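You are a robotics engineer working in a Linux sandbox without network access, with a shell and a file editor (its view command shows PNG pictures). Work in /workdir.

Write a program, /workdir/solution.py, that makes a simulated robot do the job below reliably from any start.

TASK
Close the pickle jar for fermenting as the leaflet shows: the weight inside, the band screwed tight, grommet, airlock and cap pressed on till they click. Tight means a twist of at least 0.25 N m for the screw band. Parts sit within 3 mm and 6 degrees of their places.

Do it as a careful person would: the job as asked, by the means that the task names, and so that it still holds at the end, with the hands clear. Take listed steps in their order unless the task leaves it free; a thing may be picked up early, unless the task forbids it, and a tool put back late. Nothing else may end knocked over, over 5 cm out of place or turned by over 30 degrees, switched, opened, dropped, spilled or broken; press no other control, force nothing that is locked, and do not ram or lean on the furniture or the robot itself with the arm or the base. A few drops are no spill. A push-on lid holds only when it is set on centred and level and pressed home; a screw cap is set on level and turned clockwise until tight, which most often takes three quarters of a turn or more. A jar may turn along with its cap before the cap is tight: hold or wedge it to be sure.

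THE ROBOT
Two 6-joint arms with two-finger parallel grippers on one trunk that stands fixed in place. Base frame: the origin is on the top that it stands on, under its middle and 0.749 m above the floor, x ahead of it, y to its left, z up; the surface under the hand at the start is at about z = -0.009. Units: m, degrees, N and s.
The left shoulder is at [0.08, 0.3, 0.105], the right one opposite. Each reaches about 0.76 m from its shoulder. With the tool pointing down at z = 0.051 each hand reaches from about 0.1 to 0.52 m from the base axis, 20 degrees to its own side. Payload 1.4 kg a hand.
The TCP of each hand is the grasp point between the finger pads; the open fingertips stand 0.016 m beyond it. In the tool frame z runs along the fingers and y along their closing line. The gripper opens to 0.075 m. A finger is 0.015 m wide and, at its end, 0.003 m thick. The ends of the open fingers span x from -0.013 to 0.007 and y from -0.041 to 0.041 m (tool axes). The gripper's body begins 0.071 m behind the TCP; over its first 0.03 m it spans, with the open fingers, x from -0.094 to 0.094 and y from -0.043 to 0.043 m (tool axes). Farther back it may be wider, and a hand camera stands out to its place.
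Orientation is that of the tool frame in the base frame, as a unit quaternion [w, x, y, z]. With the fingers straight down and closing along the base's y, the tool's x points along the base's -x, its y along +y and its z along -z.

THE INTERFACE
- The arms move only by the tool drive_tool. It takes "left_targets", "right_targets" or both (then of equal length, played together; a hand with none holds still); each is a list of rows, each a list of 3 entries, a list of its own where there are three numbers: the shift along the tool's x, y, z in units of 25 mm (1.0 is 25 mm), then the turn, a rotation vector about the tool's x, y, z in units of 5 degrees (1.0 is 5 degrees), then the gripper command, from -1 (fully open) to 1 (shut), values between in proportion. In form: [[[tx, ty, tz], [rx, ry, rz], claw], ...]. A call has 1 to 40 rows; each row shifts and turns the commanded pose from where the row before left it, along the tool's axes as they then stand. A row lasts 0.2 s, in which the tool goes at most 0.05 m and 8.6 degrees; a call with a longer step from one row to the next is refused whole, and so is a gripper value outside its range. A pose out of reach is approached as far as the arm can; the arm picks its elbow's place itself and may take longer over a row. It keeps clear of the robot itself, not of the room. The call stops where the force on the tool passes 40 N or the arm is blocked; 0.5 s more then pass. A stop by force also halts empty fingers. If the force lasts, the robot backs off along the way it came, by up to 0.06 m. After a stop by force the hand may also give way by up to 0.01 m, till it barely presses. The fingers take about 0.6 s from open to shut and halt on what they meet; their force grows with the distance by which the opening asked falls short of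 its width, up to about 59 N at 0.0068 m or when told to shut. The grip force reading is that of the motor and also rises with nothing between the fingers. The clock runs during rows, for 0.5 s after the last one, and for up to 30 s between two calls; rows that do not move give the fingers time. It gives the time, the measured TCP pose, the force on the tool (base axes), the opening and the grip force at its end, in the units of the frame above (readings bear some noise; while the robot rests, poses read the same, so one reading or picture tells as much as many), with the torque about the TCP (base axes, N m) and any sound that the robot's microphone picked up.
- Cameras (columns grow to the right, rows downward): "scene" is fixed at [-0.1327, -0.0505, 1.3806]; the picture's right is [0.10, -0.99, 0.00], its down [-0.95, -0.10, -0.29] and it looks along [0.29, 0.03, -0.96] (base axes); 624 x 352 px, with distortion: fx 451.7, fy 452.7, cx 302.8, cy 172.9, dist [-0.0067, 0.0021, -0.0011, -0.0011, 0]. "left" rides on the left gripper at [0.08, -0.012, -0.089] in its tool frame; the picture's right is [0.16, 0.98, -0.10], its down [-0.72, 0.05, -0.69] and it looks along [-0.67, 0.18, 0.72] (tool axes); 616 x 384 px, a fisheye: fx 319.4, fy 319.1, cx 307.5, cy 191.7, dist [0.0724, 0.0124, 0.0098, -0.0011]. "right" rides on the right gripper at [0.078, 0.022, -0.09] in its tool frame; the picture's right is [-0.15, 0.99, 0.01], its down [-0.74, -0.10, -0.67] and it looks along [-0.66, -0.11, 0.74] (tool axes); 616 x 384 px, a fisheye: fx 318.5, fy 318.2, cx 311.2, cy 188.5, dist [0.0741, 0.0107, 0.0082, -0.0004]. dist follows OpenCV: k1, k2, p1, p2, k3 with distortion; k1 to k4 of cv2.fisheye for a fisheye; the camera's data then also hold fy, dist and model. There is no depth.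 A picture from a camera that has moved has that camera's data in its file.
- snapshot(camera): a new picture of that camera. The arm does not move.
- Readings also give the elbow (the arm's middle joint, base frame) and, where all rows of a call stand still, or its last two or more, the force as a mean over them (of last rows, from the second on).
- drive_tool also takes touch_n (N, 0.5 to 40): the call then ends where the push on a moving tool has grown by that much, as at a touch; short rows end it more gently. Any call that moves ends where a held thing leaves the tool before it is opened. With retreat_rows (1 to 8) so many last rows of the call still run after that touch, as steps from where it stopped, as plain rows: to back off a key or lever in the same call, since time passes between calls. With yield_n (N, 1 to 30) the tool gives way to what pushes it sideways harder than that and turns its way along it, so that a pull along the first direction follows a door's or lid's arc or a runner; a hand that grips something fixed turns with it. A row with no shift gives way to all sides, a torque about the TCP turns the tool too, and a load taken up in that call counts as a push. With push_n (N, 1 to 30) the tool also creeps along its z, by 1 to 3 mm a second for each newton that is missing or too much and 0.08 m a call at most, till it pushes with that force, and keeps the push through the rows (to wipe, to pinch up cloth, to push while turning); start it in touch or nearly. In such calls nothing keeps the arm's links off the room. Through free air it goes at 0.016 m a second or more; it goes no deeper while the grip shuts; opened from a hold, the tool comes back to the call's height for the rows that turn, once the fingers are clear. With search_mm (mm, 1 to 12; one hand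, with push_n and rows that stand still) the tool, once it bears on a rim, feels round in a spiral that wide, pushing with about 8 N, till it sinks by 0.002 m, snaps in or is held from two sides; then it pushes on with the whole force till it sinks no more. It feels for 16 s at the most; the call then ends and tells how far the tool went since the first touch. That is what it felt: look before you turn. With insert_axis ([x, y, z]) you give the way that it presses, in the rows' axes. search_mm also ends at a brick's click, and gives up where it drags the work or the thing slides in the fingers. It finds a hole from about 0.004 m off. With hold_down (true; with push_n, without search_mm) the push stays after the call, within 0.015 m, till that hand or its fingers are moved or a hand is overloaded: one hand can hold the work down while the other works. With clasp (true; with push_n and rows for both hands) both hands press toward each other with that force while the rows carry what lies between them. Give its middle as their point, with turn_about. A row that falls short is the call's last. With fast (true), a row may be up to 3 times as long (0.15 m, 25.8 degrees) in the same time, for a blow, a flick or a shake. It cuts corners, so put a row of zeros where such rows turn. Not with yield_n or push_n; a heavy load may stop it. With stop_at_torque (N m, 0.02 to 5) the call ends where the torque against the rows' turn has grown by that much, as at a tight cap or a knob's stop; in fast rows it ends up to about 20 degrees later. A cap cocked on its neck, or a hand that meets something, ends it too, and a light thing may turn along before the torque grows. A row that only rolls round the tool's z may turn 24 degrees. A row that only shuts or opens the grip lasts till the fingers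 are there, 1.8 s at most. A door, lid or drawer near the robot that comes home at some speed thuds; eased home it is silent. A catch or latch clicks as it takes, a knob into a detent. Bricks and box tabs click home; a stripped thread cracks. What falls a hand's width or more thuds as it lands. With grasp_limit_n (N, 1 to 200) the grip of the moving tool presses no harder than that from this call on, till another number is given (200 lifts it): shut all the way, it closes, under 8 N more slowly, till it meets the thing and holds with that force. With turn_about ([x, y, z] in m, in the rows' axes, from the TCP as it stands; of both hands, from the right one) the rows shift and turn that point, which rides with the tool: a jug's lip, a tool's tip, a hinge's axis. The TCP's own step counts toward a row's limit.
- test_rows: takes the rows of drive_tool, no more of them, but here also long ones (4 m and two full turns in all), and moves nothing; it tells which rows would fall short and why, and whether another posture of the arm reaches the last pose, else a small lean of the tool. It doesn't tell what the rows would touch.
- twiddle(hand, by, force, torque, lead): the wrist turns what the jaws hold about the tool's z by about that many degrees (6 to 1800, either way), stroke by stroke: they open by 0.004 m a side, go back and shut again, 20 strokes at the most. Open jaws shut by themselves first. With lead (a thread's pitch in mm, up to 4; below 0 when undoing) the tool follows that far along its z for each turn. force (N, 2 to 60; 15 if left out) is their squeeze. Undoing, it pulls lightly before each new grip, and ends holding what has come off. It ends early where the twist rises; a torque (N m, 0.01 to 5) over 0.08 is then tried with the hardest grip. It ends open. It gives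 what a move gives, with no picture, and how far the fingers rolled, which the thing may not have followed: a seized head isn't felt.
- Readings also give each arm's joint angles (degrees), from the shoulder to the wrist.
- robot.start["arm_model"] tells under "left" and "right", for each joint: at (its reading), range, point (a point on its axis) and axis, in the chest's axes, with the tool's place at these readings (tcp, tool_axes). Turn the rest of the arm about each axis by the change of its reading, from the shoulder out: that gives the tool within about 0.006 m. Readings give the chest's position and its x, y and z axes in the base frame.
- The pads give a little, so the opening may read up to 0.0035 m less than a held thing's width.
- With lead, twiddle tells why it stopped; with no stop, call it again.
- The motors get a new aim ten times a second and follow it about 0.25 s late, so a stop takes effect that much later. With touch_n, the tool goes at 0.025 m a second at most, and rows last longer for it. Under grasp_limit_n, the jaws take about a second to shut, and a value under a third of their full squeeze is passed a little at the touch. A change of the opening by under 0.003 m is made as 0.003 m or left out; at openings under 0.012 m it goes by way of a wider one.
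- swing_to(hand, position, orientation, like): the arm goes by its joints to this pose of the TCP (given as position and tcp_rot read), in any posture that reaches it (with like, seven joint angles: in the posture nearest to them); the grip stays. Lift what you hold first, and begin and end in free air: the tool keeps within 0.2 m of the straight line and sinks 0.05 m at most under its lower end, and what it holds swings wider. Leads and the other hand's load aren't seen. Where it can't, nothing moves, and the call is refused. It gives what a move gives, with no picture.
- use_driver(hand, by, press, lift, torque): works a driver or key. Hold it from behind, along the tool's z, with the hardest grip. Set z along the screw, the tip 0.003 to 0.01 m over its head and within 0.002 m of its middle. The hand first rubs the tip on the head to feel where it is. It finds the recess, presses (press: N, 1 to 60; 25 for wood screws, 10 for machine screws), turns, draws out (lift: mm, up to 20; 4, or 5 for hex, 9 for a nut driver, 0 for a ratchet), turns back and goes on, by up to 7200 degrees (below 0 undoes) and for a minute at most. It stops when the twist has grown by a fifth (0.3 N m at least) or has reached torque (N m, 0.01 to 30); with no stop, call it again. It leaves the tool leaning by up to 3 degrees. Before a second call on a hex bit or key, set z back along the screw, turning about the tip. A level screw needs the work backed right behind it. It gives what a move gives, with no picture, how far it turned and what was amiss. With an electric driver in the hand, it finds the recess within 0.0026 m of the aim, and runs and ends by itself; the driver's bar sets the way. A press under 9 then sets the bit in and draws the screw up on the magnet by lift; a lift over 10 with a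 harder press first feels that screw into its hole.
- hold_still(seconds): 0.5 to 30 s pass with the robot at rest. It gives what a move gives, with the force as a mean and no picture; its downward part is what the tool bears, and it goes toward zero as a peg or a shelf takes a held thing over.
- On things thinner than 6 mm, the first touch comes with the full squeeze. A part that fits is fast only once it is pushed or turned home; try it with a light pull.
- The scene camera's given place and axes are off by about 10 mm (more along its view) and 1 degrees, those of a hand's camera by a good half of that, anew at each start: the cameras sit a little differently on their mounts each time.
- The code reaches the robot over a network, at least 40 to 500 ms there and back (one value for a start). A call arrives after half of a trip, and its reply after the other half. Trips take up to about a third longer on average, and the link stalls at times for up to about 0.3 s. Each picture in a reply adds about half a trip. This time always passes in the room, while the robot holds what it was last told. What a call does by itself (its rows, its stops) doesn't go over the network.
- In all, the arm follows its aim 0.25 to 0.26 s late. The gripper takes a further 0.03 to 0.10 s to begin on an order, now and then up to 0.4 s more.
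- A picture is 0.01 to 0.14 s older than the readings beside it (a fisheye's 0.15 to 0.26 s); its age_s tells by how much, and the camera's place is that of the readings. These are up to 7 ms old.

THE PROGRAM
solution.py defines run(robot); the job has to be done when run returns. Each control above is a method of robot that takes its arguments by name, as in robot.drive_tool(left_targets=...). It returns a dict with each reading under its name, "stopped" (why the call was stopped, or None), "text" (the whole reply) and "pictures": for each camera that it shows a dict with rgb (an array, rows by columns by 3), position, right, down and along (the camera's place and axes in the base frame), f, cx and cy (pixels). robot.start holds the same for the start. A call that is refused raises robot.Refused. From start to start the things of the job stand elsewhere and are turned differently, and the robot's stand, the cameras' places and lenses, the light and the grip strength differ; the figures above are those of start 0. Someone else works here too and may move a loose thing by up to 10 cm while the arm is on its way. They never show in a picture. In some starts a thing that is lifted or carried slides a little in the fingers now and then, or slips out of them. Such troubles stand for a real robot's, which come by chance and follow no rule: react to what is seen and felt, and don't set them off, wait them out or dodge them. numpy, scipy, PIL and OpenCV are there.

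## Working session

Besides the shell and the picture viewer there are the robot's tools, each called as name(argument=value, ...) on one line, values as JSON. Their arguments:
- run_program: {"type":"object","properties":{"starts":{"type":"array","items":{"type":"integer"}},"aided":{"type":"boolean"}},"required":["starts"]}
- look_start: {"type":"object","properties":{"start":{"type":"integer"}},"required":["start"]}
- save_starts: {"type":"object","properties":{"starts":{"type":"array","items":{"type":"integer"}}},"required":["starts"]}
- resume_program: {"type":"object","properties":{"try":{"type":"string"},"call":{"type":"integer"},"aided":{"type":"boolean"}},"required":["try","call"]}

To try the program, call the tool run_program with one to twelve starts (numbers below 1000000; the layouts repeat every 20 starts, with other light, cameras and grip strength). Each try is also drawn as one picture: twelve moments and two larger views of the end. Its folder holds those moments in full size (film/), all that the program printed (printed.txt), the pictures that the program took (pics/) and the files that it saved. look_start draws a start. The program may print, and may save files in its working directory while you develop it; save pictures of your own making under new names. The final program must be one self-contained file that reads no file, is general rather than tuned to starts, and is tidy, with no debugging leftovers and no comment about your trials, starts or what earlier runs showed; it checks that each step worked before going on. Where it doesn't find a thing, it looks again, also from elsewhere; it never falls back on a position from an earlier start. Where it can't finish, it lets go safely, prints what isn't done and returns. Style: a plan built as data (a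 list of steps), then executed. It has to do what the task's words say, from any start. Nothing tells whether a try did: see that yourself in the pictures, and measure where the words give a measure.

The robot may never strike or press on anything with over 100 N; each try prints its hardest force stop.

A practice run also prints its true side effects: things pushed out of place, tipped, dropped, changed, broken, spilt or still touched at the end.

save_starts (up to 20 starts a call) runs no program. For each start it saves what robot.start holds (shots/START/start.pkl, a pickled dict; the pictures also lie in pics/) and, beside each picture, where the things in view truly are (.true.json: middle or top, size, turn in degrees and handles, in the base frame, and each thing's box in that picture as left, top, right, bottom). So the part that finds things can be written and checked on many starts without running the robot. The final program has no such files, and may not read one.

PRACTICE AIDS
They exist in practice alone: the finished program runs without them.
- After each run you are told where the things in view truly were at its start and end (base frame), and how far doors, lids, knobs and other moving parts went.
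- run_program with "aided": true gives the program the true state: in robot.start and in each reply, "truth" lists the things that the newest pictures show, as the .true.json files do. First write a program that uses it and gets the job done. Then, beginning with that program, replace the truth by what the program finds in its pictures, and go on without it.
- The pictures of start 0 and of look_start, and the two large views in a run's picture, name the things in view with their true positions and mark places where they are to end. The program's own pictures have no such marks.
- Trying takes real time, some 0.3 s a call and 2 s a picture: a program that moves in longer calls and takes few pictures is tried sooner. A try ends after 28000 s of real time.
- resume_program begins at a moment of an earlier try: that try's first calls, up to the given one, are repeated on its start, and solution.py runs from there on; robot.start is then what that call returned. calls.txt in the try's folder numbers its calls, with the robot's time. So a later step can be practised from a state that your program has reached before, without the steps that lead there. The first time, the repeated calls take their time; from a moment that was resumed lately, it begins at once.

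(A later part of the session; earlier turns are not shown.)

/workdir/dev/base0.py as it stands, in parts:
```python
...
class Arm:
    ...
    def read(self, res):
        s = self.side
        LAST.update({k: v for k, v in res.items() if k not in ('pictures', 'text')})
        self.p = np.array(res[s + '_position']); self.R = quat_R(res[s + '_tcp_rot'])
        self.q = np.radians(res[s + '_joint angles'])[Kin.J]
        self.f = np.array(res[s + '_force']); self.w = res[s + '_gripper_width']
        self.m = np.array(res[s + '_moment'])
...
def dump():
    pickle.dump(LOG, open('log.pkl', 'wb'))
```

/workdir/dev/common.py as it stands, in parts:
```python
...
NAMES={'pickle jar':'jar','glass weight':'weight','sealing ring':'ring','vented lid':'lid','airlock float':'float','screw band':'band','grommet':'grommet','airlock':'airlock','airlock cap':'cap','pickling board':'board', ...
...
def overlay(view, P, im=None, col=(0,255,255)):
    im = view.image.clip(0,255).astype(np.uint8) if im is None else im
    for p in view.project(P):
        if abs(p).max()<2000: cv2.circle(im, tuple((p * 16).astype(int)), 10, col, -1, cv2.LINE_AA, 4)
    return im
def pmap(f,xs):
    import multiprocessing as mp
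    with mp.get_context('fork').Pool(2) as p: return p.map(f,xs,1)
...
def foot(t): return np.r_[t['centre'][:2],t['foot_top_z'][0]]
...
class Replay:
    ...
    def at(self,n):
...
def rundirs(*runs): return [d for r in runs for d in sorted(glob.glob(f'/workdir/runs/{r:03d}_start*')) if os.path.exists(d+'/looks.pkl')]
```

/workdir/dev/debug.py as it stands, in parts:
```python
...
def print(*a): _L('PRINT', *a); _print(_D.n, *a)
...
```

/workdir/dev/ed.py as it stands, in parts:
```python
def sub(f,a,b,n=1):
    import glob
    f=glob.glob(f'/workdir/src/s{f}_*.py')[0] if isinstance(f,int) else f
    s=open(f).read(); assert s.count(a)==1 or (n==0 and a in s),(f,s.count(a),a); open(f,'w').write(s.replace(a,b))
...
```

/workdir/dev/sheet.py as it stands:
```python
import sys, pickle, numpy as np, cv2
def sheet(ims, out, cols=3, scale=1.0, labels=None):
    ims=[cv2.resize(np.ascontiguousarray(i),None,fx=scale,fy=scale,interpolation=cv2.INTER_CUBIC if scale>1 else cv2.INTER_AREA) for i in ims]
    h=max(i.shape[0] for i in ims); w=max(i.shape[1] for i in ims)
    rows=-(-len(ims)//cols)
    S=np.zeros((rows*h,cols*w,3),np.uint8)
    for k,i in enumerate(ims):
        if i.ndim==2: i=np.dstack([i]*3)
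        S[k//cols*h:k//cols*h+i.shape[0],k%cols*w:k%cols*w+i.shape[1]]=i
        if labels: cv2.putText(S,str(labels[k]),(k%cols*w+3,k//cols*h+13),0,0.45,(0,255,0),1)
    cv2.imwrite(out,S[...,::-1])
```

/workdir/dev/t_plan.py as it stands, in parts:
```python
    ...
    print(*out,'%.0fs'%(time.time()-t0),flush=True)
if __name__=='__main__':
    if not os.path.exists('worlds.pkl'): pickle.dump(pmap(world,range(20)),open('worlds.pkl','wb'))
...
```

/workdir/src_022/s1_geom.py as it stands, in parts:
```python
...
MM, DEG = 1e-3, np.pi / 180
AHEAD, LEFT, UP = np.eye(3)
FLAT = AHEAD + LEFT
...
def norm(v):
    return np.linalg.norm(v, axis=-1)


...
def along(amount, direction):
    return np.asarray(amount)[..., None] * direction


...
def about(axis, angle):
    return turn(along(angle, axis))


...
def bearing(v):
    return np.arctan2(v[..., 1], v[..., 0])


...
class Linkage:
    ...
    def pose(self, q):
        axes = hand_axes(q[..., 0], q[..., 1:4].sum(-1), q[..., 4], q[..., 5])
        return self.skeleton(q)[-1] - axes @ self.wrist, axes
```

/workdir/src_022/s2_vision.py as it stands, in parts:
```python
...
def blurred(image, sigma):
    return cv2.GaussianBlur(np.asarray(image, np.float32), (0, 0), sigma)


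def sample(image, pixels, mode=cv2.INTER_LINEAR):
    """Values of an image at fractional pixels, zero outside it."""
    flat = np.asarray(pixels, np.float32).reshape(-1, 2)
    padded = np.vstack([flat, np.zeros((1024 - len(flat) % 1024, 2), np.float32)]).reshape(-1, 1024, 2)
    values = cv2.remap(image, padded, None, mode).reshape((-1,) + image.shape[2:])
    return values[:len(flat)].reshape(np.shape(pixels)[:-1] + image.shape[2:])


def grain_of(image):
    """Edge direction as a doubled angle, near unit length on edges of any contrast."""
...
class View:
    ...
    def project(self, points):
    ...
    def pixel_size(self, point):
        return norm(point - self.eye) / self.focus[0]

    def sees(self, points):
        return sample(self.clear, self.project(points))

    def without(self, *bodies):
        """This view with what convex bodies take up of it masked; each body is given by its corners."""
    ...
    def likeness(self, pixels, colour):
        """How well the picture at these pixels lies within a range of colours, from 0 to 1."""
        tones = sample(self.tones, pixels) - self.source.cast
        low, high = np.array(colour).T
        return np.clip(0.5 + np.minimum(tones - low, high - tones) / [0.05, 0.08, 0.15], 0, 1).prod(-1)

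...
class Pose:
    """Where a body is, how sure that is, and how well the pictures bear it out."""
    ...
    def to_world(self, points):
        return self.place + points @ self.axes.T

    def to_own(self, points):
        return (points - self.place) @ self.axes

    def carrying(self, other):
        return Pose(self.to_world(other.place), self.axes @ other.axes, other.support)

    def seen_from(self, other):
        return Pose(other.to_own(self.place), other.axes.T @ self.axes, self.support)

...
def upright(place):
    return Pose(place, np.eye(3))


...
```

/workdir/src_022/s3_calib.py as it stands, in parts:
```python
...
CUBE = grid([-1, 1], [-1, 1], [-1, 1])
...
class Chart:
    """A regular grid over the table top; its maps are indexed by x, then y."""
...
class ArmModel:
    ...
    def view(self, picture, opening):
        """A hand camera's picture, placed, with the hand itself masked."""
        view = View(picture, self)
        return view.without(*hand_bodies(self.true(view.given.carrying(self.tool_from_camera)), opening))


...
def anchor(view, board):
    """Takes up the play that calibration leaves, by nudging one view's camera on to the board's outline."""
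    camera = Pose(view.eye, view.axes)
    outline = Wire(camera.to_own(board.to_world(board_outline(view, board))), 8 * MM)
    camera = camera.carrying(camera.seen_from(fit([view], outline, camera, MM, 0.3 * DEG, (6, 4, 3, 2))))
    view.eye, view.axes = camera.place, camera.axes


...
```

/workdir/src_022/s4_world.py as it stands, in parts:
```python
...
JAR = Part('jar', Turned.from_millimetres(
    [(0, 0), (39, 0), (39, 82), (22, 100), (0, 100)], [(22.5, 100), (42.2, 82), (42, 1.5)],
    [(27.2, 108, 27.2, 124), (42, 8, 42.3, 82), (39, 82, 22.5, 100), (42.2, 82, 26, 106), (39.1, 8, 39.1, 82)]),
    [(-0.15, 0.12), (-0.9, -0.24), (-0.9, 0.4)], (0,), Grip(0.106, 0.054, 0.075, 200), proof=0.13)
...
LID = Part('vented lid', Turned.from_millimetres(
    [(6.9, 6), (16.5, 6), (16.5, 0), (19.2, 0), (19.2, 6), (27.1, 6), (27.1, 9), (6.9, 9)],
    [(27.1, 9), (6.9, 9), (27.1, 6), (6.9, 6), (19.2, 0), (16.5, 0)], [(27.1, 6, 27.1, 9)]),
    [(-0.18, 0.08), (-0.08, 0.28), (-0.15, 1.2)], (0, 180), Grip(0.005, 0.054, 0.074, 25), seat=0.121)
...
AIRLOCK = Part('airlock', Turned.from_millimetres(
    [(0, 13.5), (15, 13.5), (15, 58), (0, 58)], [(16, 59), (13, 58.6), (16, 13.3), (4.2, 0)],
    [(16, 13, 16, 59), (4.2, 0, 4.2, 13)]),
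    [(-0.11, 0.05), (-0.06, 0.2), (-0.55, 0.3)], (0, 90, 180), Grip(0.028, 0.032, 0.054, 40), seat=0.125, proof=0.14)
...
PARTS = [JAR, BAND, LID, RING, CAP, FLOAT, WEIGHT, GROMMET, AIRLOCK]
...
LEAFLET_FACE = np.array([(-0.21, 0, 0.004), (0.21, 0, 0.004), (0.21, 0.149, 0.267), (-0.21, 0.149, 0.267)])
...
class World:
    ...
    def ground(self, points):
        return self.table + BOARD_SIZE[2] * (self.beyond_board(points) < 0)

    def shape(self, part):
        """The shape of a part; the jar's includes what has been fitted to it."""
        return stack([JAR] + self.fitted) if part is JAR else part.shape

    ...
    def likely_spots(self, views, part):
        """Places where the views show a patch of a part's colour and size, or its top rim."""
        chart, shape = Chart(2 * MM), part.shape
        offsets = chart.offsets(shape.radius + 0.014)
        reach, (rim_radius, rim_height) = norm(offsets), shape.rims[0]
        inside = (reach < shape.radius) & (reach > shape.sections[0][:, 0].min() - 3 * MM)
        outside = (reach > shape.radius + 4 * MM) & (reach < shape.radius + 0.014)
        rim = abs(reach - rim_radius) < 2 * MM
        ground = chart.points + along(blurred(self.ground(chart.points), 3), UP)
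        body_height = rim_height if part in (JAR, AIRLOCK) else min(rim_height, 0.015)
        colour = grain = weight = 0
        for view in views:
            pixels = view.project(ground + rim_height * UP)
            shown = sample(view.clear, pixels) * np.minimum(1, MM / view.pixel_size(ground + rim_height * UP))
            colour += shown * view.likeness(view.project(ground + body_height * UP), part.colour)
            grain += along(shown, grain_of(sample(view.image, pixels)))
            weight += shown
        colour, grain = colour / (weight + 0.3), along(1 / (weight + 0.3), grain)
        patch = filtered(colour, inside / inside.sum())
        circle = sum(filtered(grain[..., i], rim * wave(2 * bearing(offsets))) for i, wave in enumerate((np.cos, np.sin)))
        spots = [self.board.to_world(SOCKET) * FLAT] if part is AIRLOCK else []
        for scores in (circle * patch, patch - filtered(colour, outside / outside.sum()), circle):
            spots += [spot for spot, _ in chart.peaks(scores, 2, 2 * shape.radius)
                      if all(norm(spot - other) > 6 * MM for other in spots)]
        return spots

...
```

```bash
cd /workdir/dev; cat ed.py; cat > t10.py <<'E'
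exec(open('common.py').read())
for d in rundirs(16,18,20,22):
    L=pickle.load(open(d+'/looks.pkl','rb'))
    l=next((l for l in L if l['world']),None)
    if not l: continue
    w=l['world']; T=l['truth']; b=Pose(*w['board']); lf=Pose(*w['leaflet'])
    tb,tl=T['pickling board'],T.get('pickling leaflet')
    if not tl: continue
    B=Pose(np.array(tb['centre']),about(UP,tb['yaw']*DEG))
    mine=b.to_own(lf.to_world(np.array([0,.097,0]))); tr=B.to_own(np.array(tl['centre']))
    print(d.split('/')[-1],(mine[:2]*1e3).round(),(tr[:2]*1e3).round(),round((bearing(lf.axes[:,0])-bearing(b.axes[:,0]))/DEG), round(tl['yaw']-tb['yaw']))
E
python t10.py
```

```text
def sub(f,a,b,n=1):
    import glob
    f=glob.glob(f'/workdir/src/s{f}_*.py')[0] if isinstance(f,int) else f
    s=open(f).read(); assert s.count(a)==1 or (n==0 and a in s),(f,s.count(a),a); open(f,'w').write(s.replace(a,b))
def between(f,a,b,new):
    """replace from start of a up to start of b"""
    import glob
    f=glob.glob(f'/workdir/src/s{f}_*.py')[0] if isinstance(f,int) else f
    s=open(f).read(); assert s.count(a)==1,(f,s.count(a),a); i=s.index(a); j=s.index(b,i+len(a)) if b else len(s); open(f,'w').write(s[:i]+new+s[j:])
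016_start1 [209. 267.] [208. 267.] 0 0
016_start14 [209. 296.] [209. 295.] 5 5
016_start19 [184. 267.] [186. 264.] 1 1
016_start3 [177. 261.] [180. 258.] -2 -2
018_start1 [209. 267.] [208. 267.] 0 0
018_start22 [200. 272.] [200. 270.] 0 0
018_start26 [198. 264.] [197. 262.] -3 -3
018_start3 [177. 261.] [180. 258.] -2 -2
018_start31 [206. 261.] [204. 261.] -3 -2
018_start34 [209. 295.] [209. 295.] 5 5
018_start38 [258. 262.] [257. 262.] -4 -3
018_start8 [191. 262.] [189. 262.] -1 -1
020_start31 [206. 261.] [204. 261.] -3 -2
020_start34 [209. 296.] [209. 295.] 5 5
020_start35 [137. 273.] [139. 272.] 3 3
020_start42 [200. 271.] [200. 270.] 0 0
020_start43 [177. 261.] [180. 258.] -2 -2
020_start44 [200. 271.] [201. 270.] 0 0
020_start45 [161. 285.] [159. 284.] 3 4
020_start47 [233. 261.] [232. 261.] 1 1
020_start48 [192. 261.] [189. 262.] -1 -1
020_start50 [226. 255.] [227. 253.] -1 -1
020_start53 [212. 283.] [209. 283.] 2 2
020_start56 [184. 274.] [185. 273.] 0 0
022_start42 [200. 271.] [200. 270.] 0 0
022_start43 [177. 261.] [180. 258.] -2 -2
022_start44 [199. 272.] [201. 270.] 0 0
022_start53 [213. 284.] [209. 283.] 1 2
022_start61 [209. 268.] [208. 267.] 0 0
022_start68 [191. 262.] [189. 262.] -1 -1
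022_start72 [166. 265.] [166. 265.] -1 -1
022_start74 [209. 295.] [209. 295.] 5 5
022_start75 [136. 274.] [139. 272.] 3 3
022_start77 [252. 270.] [253. 267.] -1 -1
022_start78 [258. 262.] [257. 262.] -4 -3
022_start79 [185. 267.] [186. 264.] 1 1
```

```bash
cd /workdir/dev; cat > t11.py <<'E'
exec(open('common.py').read())
R=Replay(22,74); p=LID
V=[R.at(l) for l in R.looks if 176<=l['n']<=200]; W=R.job.world
c=np.array([405,83,0])*MM; c[2]=W.ground(c)
print({k.name:(x.place*1e3).round() for k,x in W.poses.items()}, V[-1].T['lid']['centre'])
others = [pose.to_world(W.shape(other).hull) for other, pose in W.poses.items() if other is not p]
views = [view.without(*others) for view in V]
fixed = [W.leaflet.to_world(LEAFLET_FACE)] + [middle + half * CUBE for middle, half in W.fixtures]
core=upright(c).to_world(p.shape.core)
I=[]
for v in views:
    print(v.L['n'],v.L['side'],v.sees(core).mean(),[round(float(v.without(f).sees(core).mean()),2) for f in fixed],round(float(v.without(*v.arms).sees(core).mean()),2),round(p.likeness([v],upright(c)),2))
ov=[view.without(*fixed, *view.arms) for view in views]
print([ (s*1e3).round() for s in W.likely_spots(ov,p)])
for v in ov: I.append(overlay(v,core,(v.image*(0.4+0.6*v.clear[...,None])).astype(np.uint8)))
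sheet([cv2.resize(i,(462,288)) for i in I],'/workdir/v/a.png',4)
E
python t11.py
```

```text
{'screw band': array([189.,  40.,  10.]), 'airlock cap': array([ 411., -196.,   11.]), 'airlock float': array([ 256., -213.,   10.]), 'grommet': array([ 155., -116.,    8.]), 'airlock': array([ 336., -125.,   15.]), 'jar': array([319.,  -8.,  11.])} [0.414, 0.084, 0.012]
176 scene 1.0 [1.0, 1.0, 1.0, 1.0, 1.0, 1.0, 1.0, 1.0, 1.0] 0.0 0.0
177 left 1.0 [1.0, 1.0, 1.0, 1.0, 1.0, 1.0, 1.0, 1.0, 1.0] 1.0 0.98
178 right 0.0 [0.0, 0.0, 0.0, 0.0, 0.0, 0.0, 0.0, 0.0, 0.0] 0.0 0.0
180 left 1.0 [1.0, 1.0, 1.0, 1.0, 1.0, 1.0, 1.0, 1.0, 1.0] 1.0 0.98
182 left 1.0 [1.0, 1.0, 1.0, 1.0, 1.0, 1.0, 1.0, 1.0, 1.0] 1.0 0.98
184 left 1.0 [1.0, 1.0, 1.0, 1.0, 1.0, 1.0, 1.0, 1.0, 1.0] 1.0 0.98
186 left 1.0 [1.0, 1.0, 1.0, 1.0, 1.0, 1.0, 1.0, 1.0, 1.0] 1.0 0.98
188 left 0.51666665 [0.52, 0.52, 0.52, 0.52, 0.52, 0.52, 0.52, 0.52, 0.52] 0.52 0.97
191 right 0.0 [0.0, 0.0, 0.0, 0.0, 0.0, 0.0, 0.0, 0.0, 0.0] 0.0 0.0
193 right 0.9333984 [0.93, 0.93, 0.93, 0.93, 0.93, 0.93, 0.93, 0.93, 0.93] 0.93 0.92
195 right 0.0 [0.0, 0.0, 0.0, 0.0, 0.0, 0.0, 0.0, 0.0, 0.0] 0.0 0.0
197 right 0.0 [0.0, 0.0, 0.0, 0.0, 0.0, 0.0, 0.0, 0.0, 0.0] 0.0 0.0
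199 right 0.7648926 [0.76, 0.76, 0.76, 0.76, 0.76, 0.76, 0.76, 0.76, 0.76] 0.76 0.95
[array([ 368., -160.,    0.]), array([ 304., -156.,    0.]), array([698., 532.,   0.]), array([176., -20.,   0.]), array([372.,  48.,   0.])]
```

View /workdir/v/a.png

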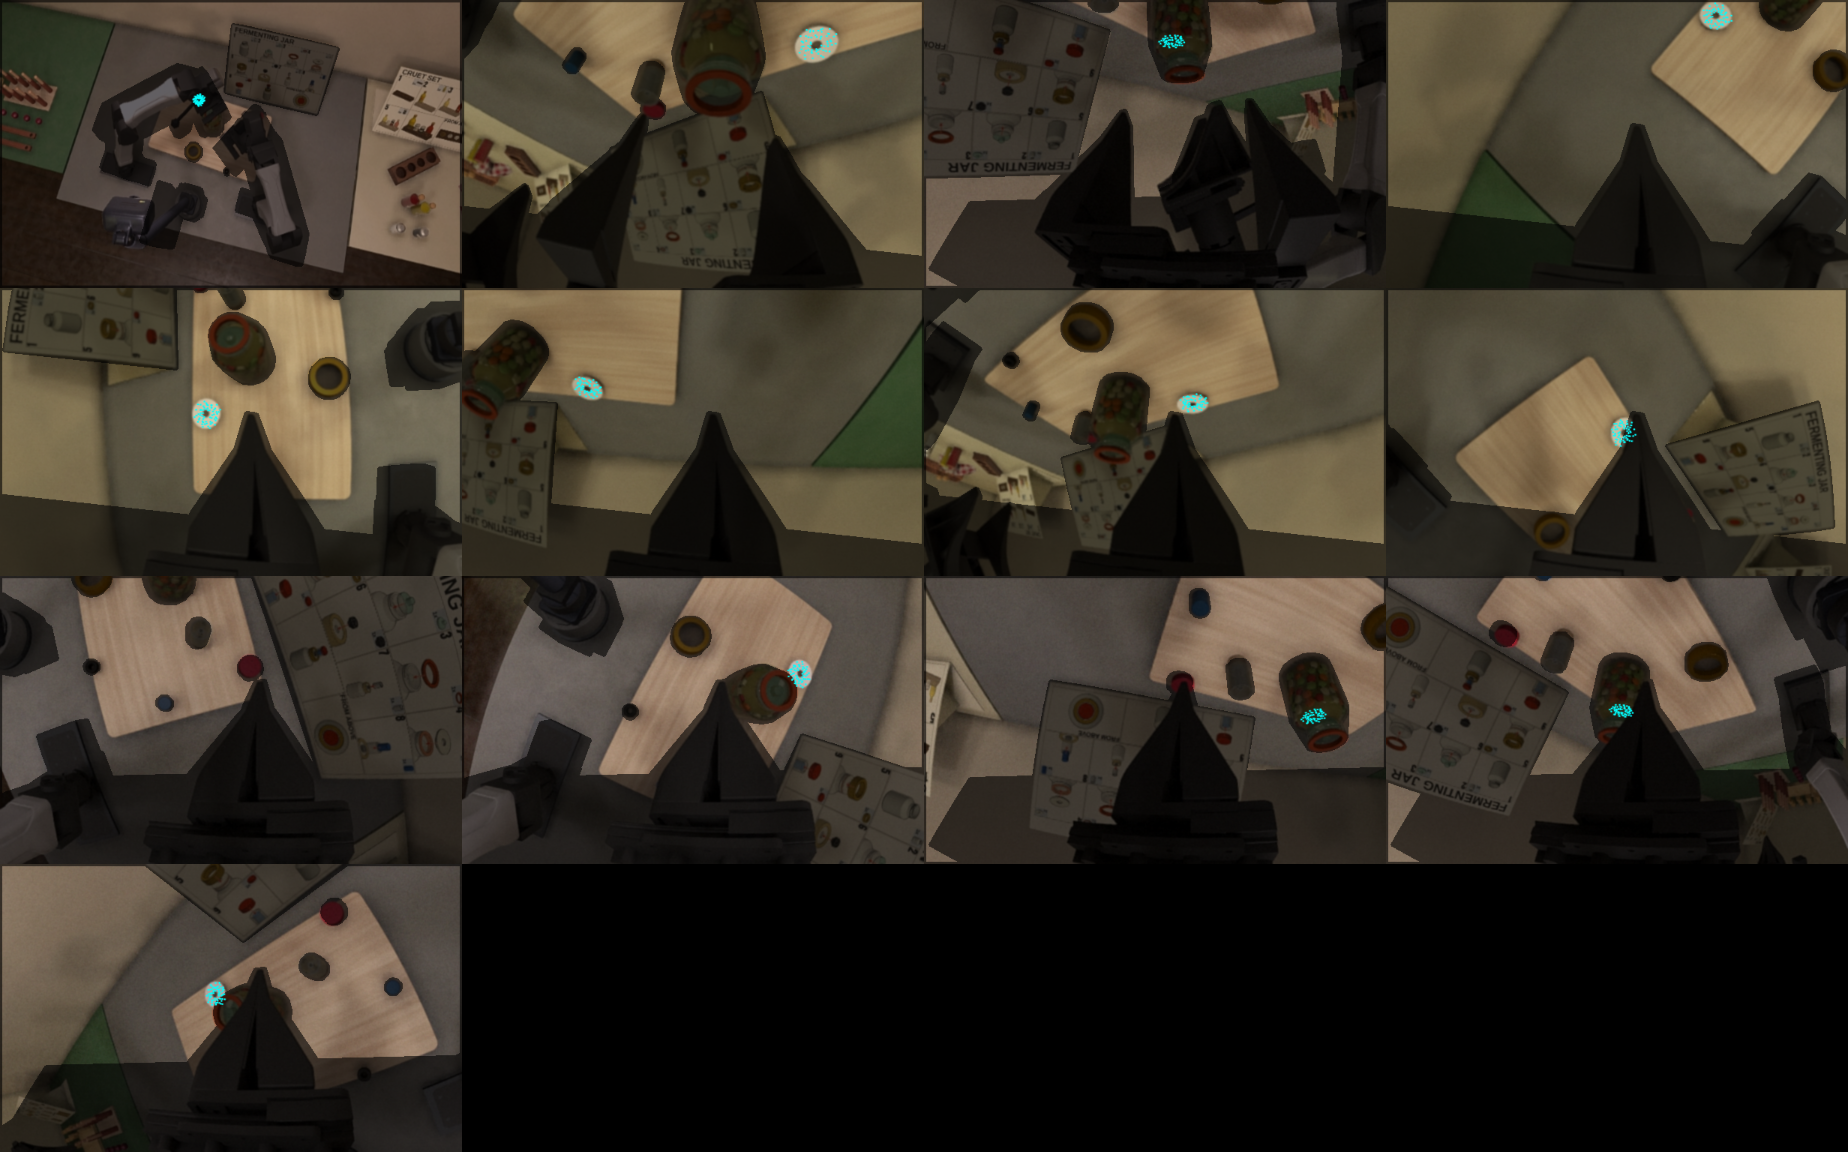

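```bash
cd /workdir/dev; cat >> t11.py <<'E'
S=[]
pk=Chart.peaks
def peaks(self,scores,count,apart):
    S.append(scores); r=list(pk(self,scores,count,apart)); i=norm(self.points-c*FLAT)<.006; print([((a*1e3).round(),round(b,2)) for a,b in r],scores[i].max()); return r
Chart.peaks=peaks
fl=filtered; F=[]
def filtered(v,k): F.append(v); return fl(v,k)
W.likely_spots(ov,p)
def g(x): x=np.nan_to_num(x); return cv2.cvtColor((255*(x-x.min())/np.ptp(x)).astype(np.uint8),cv2.COLOR_GRAY2RGB)
sheet([g(x) for x in S+F[:3]],'/workdir/v/a.png',3)
E
python t11.py | tail -3
```

```text
[(array([ 368., -160.,    0.]), 19.25), (array([ 304., -156.,    0.]), 18.58)] 11.620678
[(array([698., 532.,   0.]), 0.39), (array([176., -20.,   0.]), 0.32)] 0.2806698
[(array([372.,  48.,   0.]), 35.56), (array([ 368., -160.,    0.]), 28.01)] 12.877052
```

View /workdir/v/a.png

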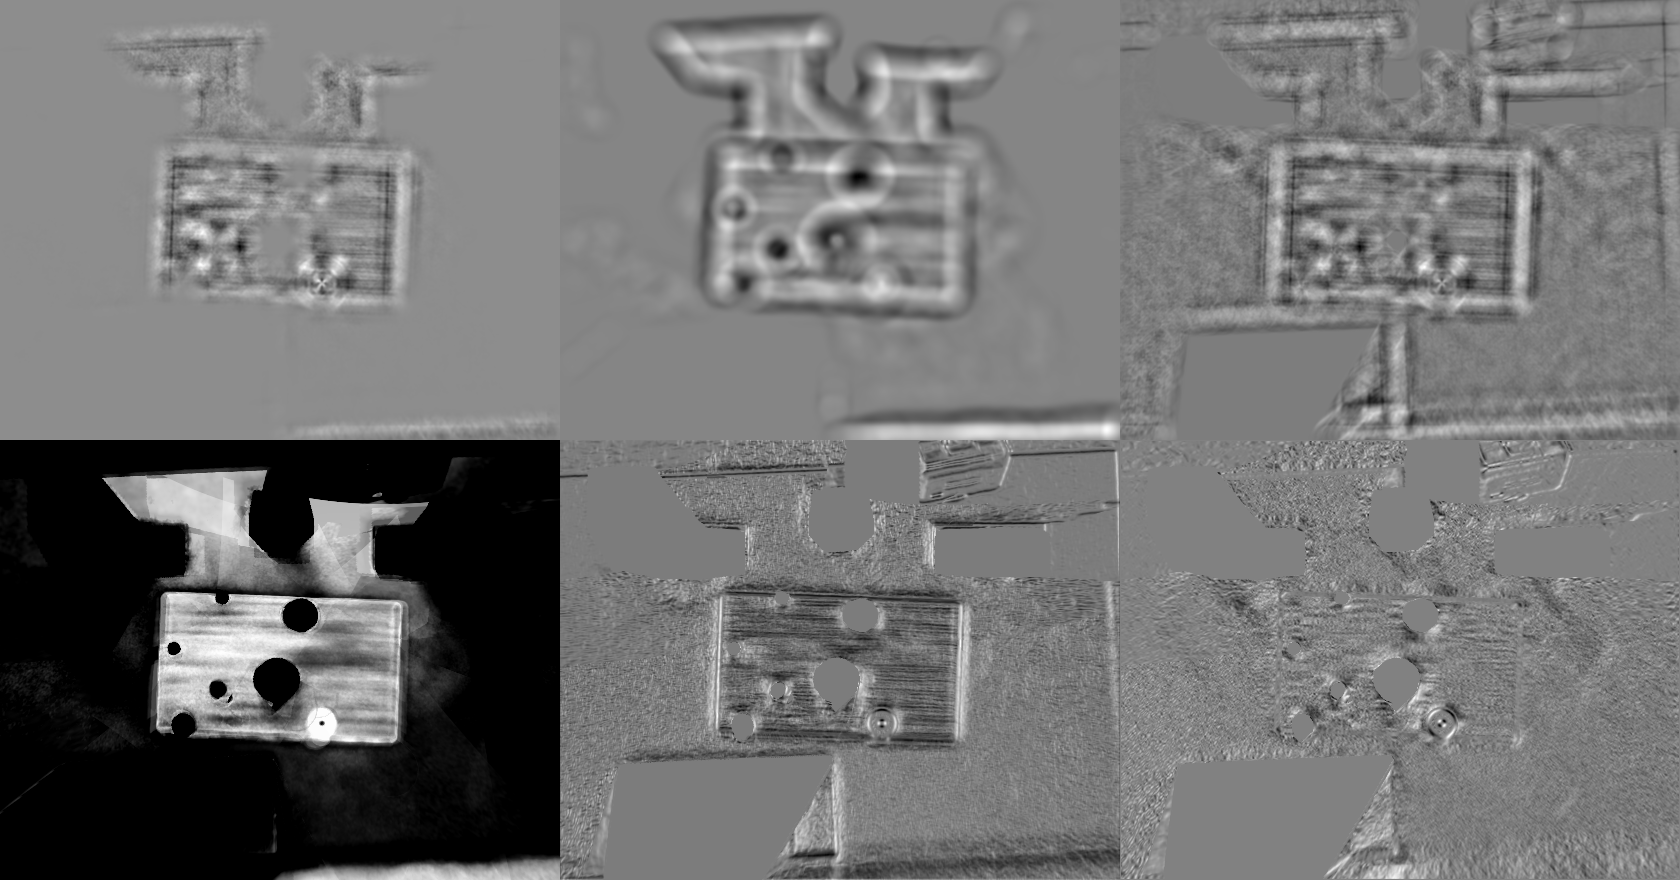

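```bash
cd /workdir/dev; cat > t12.py <<'E'
exec(open('common.py').read())
def truth_frame(W,T):
    tb=T['board']; return W.board.carrying(upright(np.zeros(3)).seen_from(Pose(foot(tb)+.015*UP,about(UP,tb['yaw']*DEG))))
def maps(self, views, part):
        chart, shape = Chart(2 * MM), part.shape
        offsets = chart.offsets(shape.radius + 0.014)
        reach, (rim_radius, rim_height) = norm(offsets), shape.rims[0]
        inside = (reach < shape.radius) & (reach > shape.sections[0][:, 0].min() - 3 * MM)
        outside = (reach > shape.radius + 4 * MM) & (reach < shape.radius + 0.014)
        rim = abs(reach - rim_radius) < 2 * MM
        ground = chart.points + along(blurred(self.ground(chart.points), 3), UP)
        body_height = rim_height if part in (JAR, AIRLOCK) else min(rim_height, 0.015)
        colour = grain = weight = 0
        for view in views:
            pixels = view.project(ground + rim_height * UP)
            shown = sample(view.clear, pixels) * np.minimum(1, MM / view.pixel_size(ground + rim_height * UP))
            colour += shown * view.likeness(view.project(ground + body_height * UP), part.colour)
            grain += along(shown, grain_of(sample(view.image, pixels)))
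            weight += shown
        colour, grain = colour / (weight + 0.3), along(1 / (weight + 0.3), grain)
        return colour.astype(np.float16), grain.astype(np.float16)
def f(d):
    R=Replay(d); l=next((l for l in R.looks if l['world']),None)
    if not l: return
    V=[]
    for x in R.looks:
        if x['world']: break
        x=dict(x,scene=l['scene'],arms={s:dict(a,errors=l['arms'][s]['errors'],cast=l['arms'][s]['cast']) for s,a in x['arms'].items()})
        V.append(R.at(x))
    V=V[-11:]; T=V[-1].T; R.at(l); W=R.job.world; G=truth_frame(W,T); known=dict(W.poses); W.poses={}; out={}
    for v in V: anchor(v,W.board)
    fixed = [W.leaflet.to_world(LEAFLET_FACE)] + [middle + half * CUBE for middle, half in W.fixtures]
    V=[v.without(*fixed,*v.arms) for v in V]
    for p in PARTS:
        c=G.to_world(np.array(T[NAMES.get(p.name,p.name)]['centre']))
        out[p.name]=(c,*maps(W,V,p))
        if p in known: V=[v.without(known[p].to_world(p.shape.hull)) for v in V]
    pickle.dump(out,open('cache/maps_'+R.name.replace(':','_')+'.pkl','wb'))
if __name__=='__main__': pmap(f,rundirs(18,20,22))
E
time python t12.py; du -sh cache; df -h /workdir | tail -1
```

```text
407M	cache
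/dev/vda        252G  4.8G   77G   6% /
real	2m8.699s
user	4m6.002s
sys	0m6.135s
```

```bash
cd /workdir/dev; cat > t13.py <<'E'
exec(open('common.py').read())
chart=Chart(2*MM)
def scores(part,colour,grain):
    shape=part.shape
    offsets = chart.offsets(shape.radius + 0.014)
    reach, (rim_radius, rim_height) = norm(offsets), shape.rims[0]
    inside = (reach < shape.radius) & (reach > shape.sections[0][:, 0].min() - 3 * MM)
    outside = (reach > shape.radius + 4 * MM) & (reach < shape.radius + 0.014)
    rim = abs(reach - rim_radius) < 2 * MM
    rims = sum((abs(reach - r) < 2 * MM)/np.sqrt(r) for r,h in shape.rims if abs(h-rim_height)<MM)
    patch = filtered(colour, inside / inside.sum())
    a=2*bearing(offsets)
    old = filtered(grain[...,0], rim*np.cos(a))+filtered(grain[...,1], rim*np.sin(a))
    c1 = -filtered(grain[...,0], rim*np.cos(a))+filtered(grain[...,1], rim*np.sin(a))
    c2 = -filtered(grain[...,0], rims*np.cos(a))+filtered(grain[...,1], rims*np.sin(a))
    return dict(oldp=old*patch,old=old,blob=patch - filtered(colour, outside / outside.sum()),c1=c1,c1p=c1*patch,c2=c2,c2p=c2*patch)
def f(fn):
    D=pickle.load(open(fn,'rb')); out={}
    for p in PARTS:
        c,colour,grain=D[p.name]
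        for k,s in scores(p,colour,grain).items():
            r=[i for i,(a,_) in enumerate(chart.peaks(s,6,2*p.shape.radius)) if norm((a-c)*FLAT)<.012]
            out[p.name,k]=r[0] if r else 9
    return out
fs=sorted(glob.glob('cache/maps_*'));O=pmap(f,fs)
for k in O[0]: print(f'{k[0]:15s}{k[1]:5s}',''.join(str(o[k]).replace('0','.') for o in O))
print([x[11:-4] for x in fs])
E
time python t13.py
```

```text
jar            oldp  9999999999999999999999999999999.
jar            old   99999999999999999999999999999999
jar            blob  .99...9....9..999..99....999..9.
jar            c1    ................................
jar            c1p   ................................
jar            c2    ................................
jar            c2p   ................................
screw band     oldp  99.9.......9..9....999..9.9.....
screw band     old   99999999999999999999999999999999
screw band     blob  ................................
screw band     c1    .1..............................
screw band     c1p   ................................
screw band     c2    .2.........2........2...........
screw band     c2p   ................................
vented lid     oldp  23.99..99.199.99999.99.999991999
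vented lid     old   99999999999999999999999999999999
vented lid     blob  ............1.5......1.....4....
vented lid     c1    ..11...1....1131111..111.1......
vented lid     c1p   ................................
vented lid     c2    ..............1..11....1........
vented lid     c2p   ................................
sealing ring   oldp  .9..999.9999..99.1.99.....99.999
sealing ring   old   99999999999999999999999999999999
sealing ring   blob  ................................
sealing ring   c1    ...........................1....
sealing ring   c1p   ................................
sealing ring   c2    ................................
sealing ring   c2p   ................................
airlock cap    oldp  999.9..99.9....999.....9.99.9999
airlock cap    old   99999999999999999999999999999999
airlock cap    blob  ................................
airlock cap    c1    ................................
airlock cap    c1p   ................................
airlock cap    c2    ................................
airlock cap    c2p   ................................
airlock float  oldp  .9......................1....1..
airlock float  old   99999999999999999999999999999999
airlock float  blob  ................................
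airlock float  c1    ................................
airlock float  c1p   ................................
airlock float  c2    ................................
airlock float  c2p   ................................
glass weight   oldp  9.9.9.9.9........999...99.....9.
glass weight   old   99999999999999999999999999999999
glass weight   blob  ................................
glass weight   c1    ................................
glass weight   c1p   ................................
glass weight   c2    .......1.......11........1......
glass weight   c2p   ................................
grommet        oldp  99999994999993999999995999999399
grommet        old   99999999999999999199999999999999
grommet        blob  ................................
grommet        c1    ................................
grommet        c1p   ................................
grommet        c2    ................................
grommet        c2p   ................................
airlock        oldp  .9999999999999999999999999999599
airlock        old   99999999999999999999999999999999
airlock        blob  ...1.9...99...1...9....91..3....
airlock        c1    ....1...1......2.1..............
airlock        c1p   .....1...4......................
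airlock        c2    ....1...1......2................
airlock        c2p   .....1...3......................
['018_1', '018_22', '018_26', '018_3', '018_31', '018_34', '018_38', '018_8', '020_31', '020_34', '020_35', '020_42', '020_43', '020_44', '020_45', '020_47', '020_48', '020_50', '020_53', '020_56', '022_42', '022_43', '022_44', '022_53', '022_61', '022_68', '022_72', '022_74', '022_75', '022_77', '022_78', '022_79']
real	0m38.852s
user	1m14.970s
sys	0m0.322s
```

```bash
cd /workdir/dev; rm cache/maps_*; cat > e.py <<'E'
from ed import *
sub(4,"""        rim = abs(reach - rim_radius) < 2 * MM
""","""        rim, doubled = abs(reach - rim_radius) < 2 * MM, np.pi - 2 * bearing(offsets)
""")
sub(4,"rim * wave(2 * bearing(offsets)))","rim * wave(doubled))")
E
python e.py; cat t_twin.py; cat t_pres.py; cat t_ins.py; cat cr.py; cat lg.sh
```

```text
exec(open('common.py').read())
import re
def one(d):
    R=Replay(d); out=[]
    notes={int(m[1]):(m[2],np.array(m[3].split(),float)) for m in re.finditer(r'^ *(\d+) +note (.*?) True s\S+ \((.*?)\)',open(d+'/log.txt').read(),re.M)}
    for L in R.looks:
        if L['caller']!='examine' or L['n'] not in notes: continue
        p=BY[notes[L['n']][0]]
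        v=R.at(L); J=R.job; W=J.world
        if p not in W.poses: continue
        J.look=lambda a:v; got=[]; note=W.note; W.note=lambda part,pose,*a:(got.append(pose),note(part,pose,*a))[1]
        try: J.examine(v.arm,p)
        except Setback: pass
        pose=got[-1]; t=v.T[NAMES.get(p.name,p.name)]
        out.append((p.name,R.name,L['n'],round(angle_between(pose.axis,UP)/DEG),t['tilt'],round(pose.support,2),(pose.at(p.shape.middle)*1e3-notes[L['n']][1]).round(1),'closed' if pose.axis@(v.eye-pose.place)>0 else 'open'))
    return out
O=sum(pmap(one,rundirs(*map(int,sys.argv[1:]))),[])
print(len(O))
for o in O:
    if abs(o[3]-o[4])>4 or o[4]>45 or norm(o[6])>2 : print(*o)
exec(open('common.py').read())
# replays the pictures of each presentation and compares the estimated gap with the truth
_sight=sight; CR=[]
def sight(view,shape,*a):
    r=_sight(view,shape,*a); P=shape.edges(view,r)[0]
    if len(P) and SHOW and not (os.environ.get('SIDE') and view.arm.load):
        im=crop(view,P,220); cv2.putText(im,f"{view.L['n']} {r.support:.2f}",(2,12),0,.45,(0,255,0),1); CR.append(im)
    SUP.append(r.support); return r
SUP=[]; SHOW=None
def one(d):
    R=Replay(d); J=R.job; groups=[]; out=[]; E=[]
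    for L in R.looks:
        if L['caller']=='take': groups.append([L])
        elif L['caller'] in('sight_seat','sight_gap') and groups and L['n']-groups[-1][-1]['n']<12: groups[-1].append(L)
    for g in groups:
        if len(g)<3 or (SHOW and not SHOW[0]<=g[0]['n']<=SHOW[1]): continue
        hold=jar=None; S=[]; SUP.clear(); nside=0
        try:
          for i,L in enumerate(g):
            v=R.at(L); J.look=lambda a=None: v; W=J.world; arm=next(a for a in J.arms if a.load); p=arm.load
            if arm.width<.003: raise Setback
            if hold: arm.hold=hold
            if jar: W.poses[JAR]=jar
            if i==0: J.check_hold(arm,v,0.5*MM,3*MM); h0=arm.hold
            elif i==1: J.place_jar(blend(J.sight_seat(arm,.015))); top=W.poses[JAR].at(W.seat_shape().height); S=[(top,scatter(UP,1.5*MM,3*MM))]
            else:
                new=J.sight_seat(arm,7*MM) if v.arm is arm else J.sight_gap(arm); S+=new; nside+=len(new)*(v.arm is not arm); J.place_jar(blend(S))
            hold,jar=arm.hold,W.poses[JAR]
        except Setback as e: out.append(f'{R.name} {g[0]["n"]} {p.name} SETBACK {e}'); continue
        me=(arm.held.at(p.shape.middle)-jar.at(p.seat+p.shape.middle)+(top-blend(S))*UP)*1e3
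        t,j=v.T[NAMES[p.name]],v.T['jar']; T=np.r_[np.array(t['centre'][:2])-j['centre'][:2],t['centre'][2]-t['size'][2]/2-j['foot_top_z'][0]-p.seat]*1e3
        E.append((p.name,me-T))
        if VERB or norm((me-T)[:2])>1.6 or abs(me-T)[2]>2 or not nside: out.append(f'{R.name} {g[0]["n"]} {p.name.split()[-1]} {arm.side[0]} p{angle_between(arm.tool.axis,-UP)/DEG:.0f} err {(me-T).round(1)} tilt {angle_between(arm.held.axis,UP)/DEG:.0f}/{t["tilt"]} slide {((hold.at(p.grip.tip)-h0.at(p.grip.tip))*1e3).round(1)} side {nside} sup {np.round(SUP[-4:],2)}')
    return out,E
if __name__=='__main__':
    VERB='-v' in sys.argv; A=[a for a in sys.argv[1:] if a!='-v']
    if ':' in A[0]:
        for a in A:
            r,s,n=a.split(':'); SHOW=(int(n),int(n)); VERB=1; print(*one(rundir(int(r),s))[0],sep='\n')
        sheet(CR,'/workdir/v/a.png',7)
    else:
        res=pmap(one,rundirs(*map(int,A)))
        for o,_ in res:
            for l in o: print(l)
        E=[e for _,x in res for e in x]
        for p in PARTS[1:]:
            e=np.array([v for n,v in E if n==p.name])
            if len(e): print(p.name,len(e),'mean',e.mean(0).round(1),'sd',e.std(0).round(1))
exec(open('common.py').read())
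_sight=sight; CR=[]; SUP=[]; LK=[]; SHOW=None
def sight(view,shape,*a):
    r=_sight(view,shape,*a); P=shape.edges(view,r)[0]
    if len(P) and SHOW:
        im=crop(view,P,220); cv2.putText(im,f"{view.L['n']} {r.support:.2f}",(2,12),0,.45,(0,255,0),1); CR.append(im)
    SUP.append(r.support); return r
_lk=Part.likeness
def lk(p,v,pose): r=_lk(p,v,pose); LK.append(r); return r
Part.likeness=lk
def one(d):
    R=Replay(d); J=R.job; groups=[]; out=[]
    for L in R.looks:
        if L['caller'] in('inspect','views_of_top'):
            if groups and len(groups[-1])==1 and L['n']-groups[-1][0]['n']<4 and groups[-1][0]['side']!=L['side']: groups[-1].append(L)
            else: groups.append([L])
    for g in groups:
        if SHOW and not SHOW[0]<=g[0]['n']<=SHOW[1]: continue
        V={L['side']:R.at(L) for L in g}; W=J.world; p=PLAN[2+len(W.fitted)].part
        if p in (GROMMET,AIRLOCK,CAP): continue
        J.watch=lambda a,pt: a.side in V; J.look=lambda a: V[a.side]; SUP.clear(); LK.clear(); W.poses.pop(p,None)
        ok=(J.glimpse if p is FLOAT else J.inspect)(p); jar=W.poses[JAR]; v=V[g[-1]['side']]
        me=f'me{((W.poses[p].at(p.shape.middle)-jar.at(p.seat+p.shape.middle))*1e3).round(1)} t{angle_between(W.poses[p].axis,UP)/DEG:.1f}' if p in W.poses else ''
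        T=''
        if 'jar' in v.T:
            t,j=v.T[NAMES[p.name]],v.T['jar']; T=str((np.r_[np.array(t['centre'][:2])-j['centre'][:2],t['centre'][2]-t['size'][2]/2-j['foot_top_z'][0]-p.seat]*1e3).round())+f' t{t["tilt"]}'
        out.append((p.name,f'{R.name} {g[0]["n"]} {p.name.split()[-1]} {ok} {me} T{T} sup {np.round(SUP,2)} like {np.round(LK,2)}'))
    return out
if __name__=='__main__':
    A=sys.argv[1:]
    if ':' in A[0]:
        for a in A:
            r,s,n=a.split(':'); SHOW=(int(n),int(n)); print(*[o[1] for o in one(rundir(int(r),s))],sep='\n')
        sheet(CR,'/workdir/v/a.png',4)
    else:
        for o in sorted(sum(pmap(one,rundirs(*map(int,A))),[])): print(' '.join(o[1].split()))
import sys,pickle,cv2,glob,numpy as np
from sheet import sheet
# cr.py run:start:lo-hi[:label] ...
I=[]
for a in sys.argv[1:]:
    r,s,rg,*lab=a.split(':'); lo,hi=map(int,rg.split('-'))
    for n,l,j in pickle.load(open(glob.glob(f'/workdir/runs/{int(r):03d}_start{s}/crops.pkl')[0],'rb')):
        if lo<=n<=hi and (not lab or lab[0] in l): I.append(cv2.imdecode(j,1)[...,::-1])
sheet(I,'/workdir/v/a.png',min(7,len(I))); print(len(I))
#!/bin/sh
# lg.sh run start from to [exclude-regex]
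awk -v a=${3:-0} -v b=${4:-99999} '$1+0>=a && $1+0<=b || $1+0==0' /workdir/runs/$(printf %03d $1)_start$2/log.txt | grep -Ev "${5:-zzzz}" | sed 's/  */ /g' | cut -c1-170
```

```bash
cd /workdir/dev; ./lg.sh 22 44 470 600 '^ *[0-9]+ +[lr] n[0-9]|sight |blend|lower \(|grip |hold |watch|twist' | cut -c1-170 | head -90
```

```text
 0 === look over the table t=0.0
 470 note airlock float True s0.53 (-20 -109 3) t92.2 T(-18 -113 4) t90
 480 PRINT Setback: the hand does not come to rest where it should.
 480 recover
 481 present
 481 take
 481 rearrange
 481 take
 483 note airlock float True s0.54 (-20 -110 3) t92.0 T(-18 -113 4) t90
 497 set_down
 507 LOWERED -2.9 T(417 -6 19) t90
 507 let_go
 510 take
 510 rearrange
 510 take
 513 note airlock float True s0.55 (412 -1 19) t90.1 T(415 -6 19) t89
 516 note airlock float True s0.62 (413 -0 19) t89.4 T(415 -6 19) t89
 519 note airlock float True s0.56 (413 -1 18) t93.1 T(415 -6 19) t89
 522 note airlock float True s0.64 (413 -1 19) t89.4 T(415 -6 19) t89
 522 PRINT Setback: the pictures do not agree on how the airlock float lies.
 522 recover
 523 present
 523 take
 523 rearrange
 523 take
 526 note airlock float True s0.57 (412 -1 18) t93.2 T(415 -6 19) t89
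 529 note airlock float True s0.63 (413 -1 19) t89.4 T(415 -6 19) t89
 532 note airlock float True s0.57 (412 -1 18) t93.0 T(415 -6 19) t89
 535 note airlock float True s0.64 (413 -1 19) t89.5 T(415 -6 19) t89
 535 PRINT Setback: the pictures do not agree on how the airlock float lies.
 535 recover
 536 present
 536 take
 536 rearrange
 536 take
 539 note airlock float True s0.54 (412 -2 19) t90.0 T(415 -6 19) t89
 542 note airlock float True s0.63 (414 -2 19) t89.4 T(415 -6 19) t89
 545 note airlock float True s0.56 (412 -1 18) t93.4 T(415 -6 19) t89
 548 note airlock float True s0.62 (413 -1 19) t89.5 T(415 -6 19) t89
 548 PRINT Setback: the pictures do not agree on how the airlock float lies.
 548 recover
 549 present
 549 take
 549 rearrange
 549 take
 552 note airlock float True s0.56 (412 -1 19) t89.8 T(415 -6 19) t89
 555 note airlock float True s0.62 (413 -1 19) t89.2 T(415 -6 19) t89
 558 note airlock float True s0.57 (412 -1 18) t92.9 T(415 -6 19) t89
 561 note airlock float True s0.64 (413 -1 20) t89.5 T(415 -6 19) t89
 561 PRINT Setback: the pictures do not agree on how the airlock float lies.
 561 recover
 562 present
 562 take
 562 rearrange
 562 take
 565 note airlock float True s0.56 (413 -1 19) t89.9 T(415 -6 19) t89
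 568 note airlock float True s0.63 (413 -1 19) t89.4 T(415 -6 19) t89
 571 note airlock float True s0.56 (412 -1 19) t90.0 T(415 -6 19) t89
 574 note airlock float True s0.61 (413 -0 19) t89.1 T(415 -6 19) t89
 574 PRINT Setback: the pictures do not agree on how the airlock float lies.
 574 recover
 576 PRINT Not done: put the float into the airlock; press the cap on the airlock
 576 END t=1195.4 cpu=138 jar:(271 1 70) t0 band:(0 0 1) t0 y140/-124 lid:(0 0 1) t0 ring:(0 0 0) t0 cap:(294 -198 14) t0 floa:(415 -6 19) t89 weig:(1 -2 1) t0 grom:(0 0 
```

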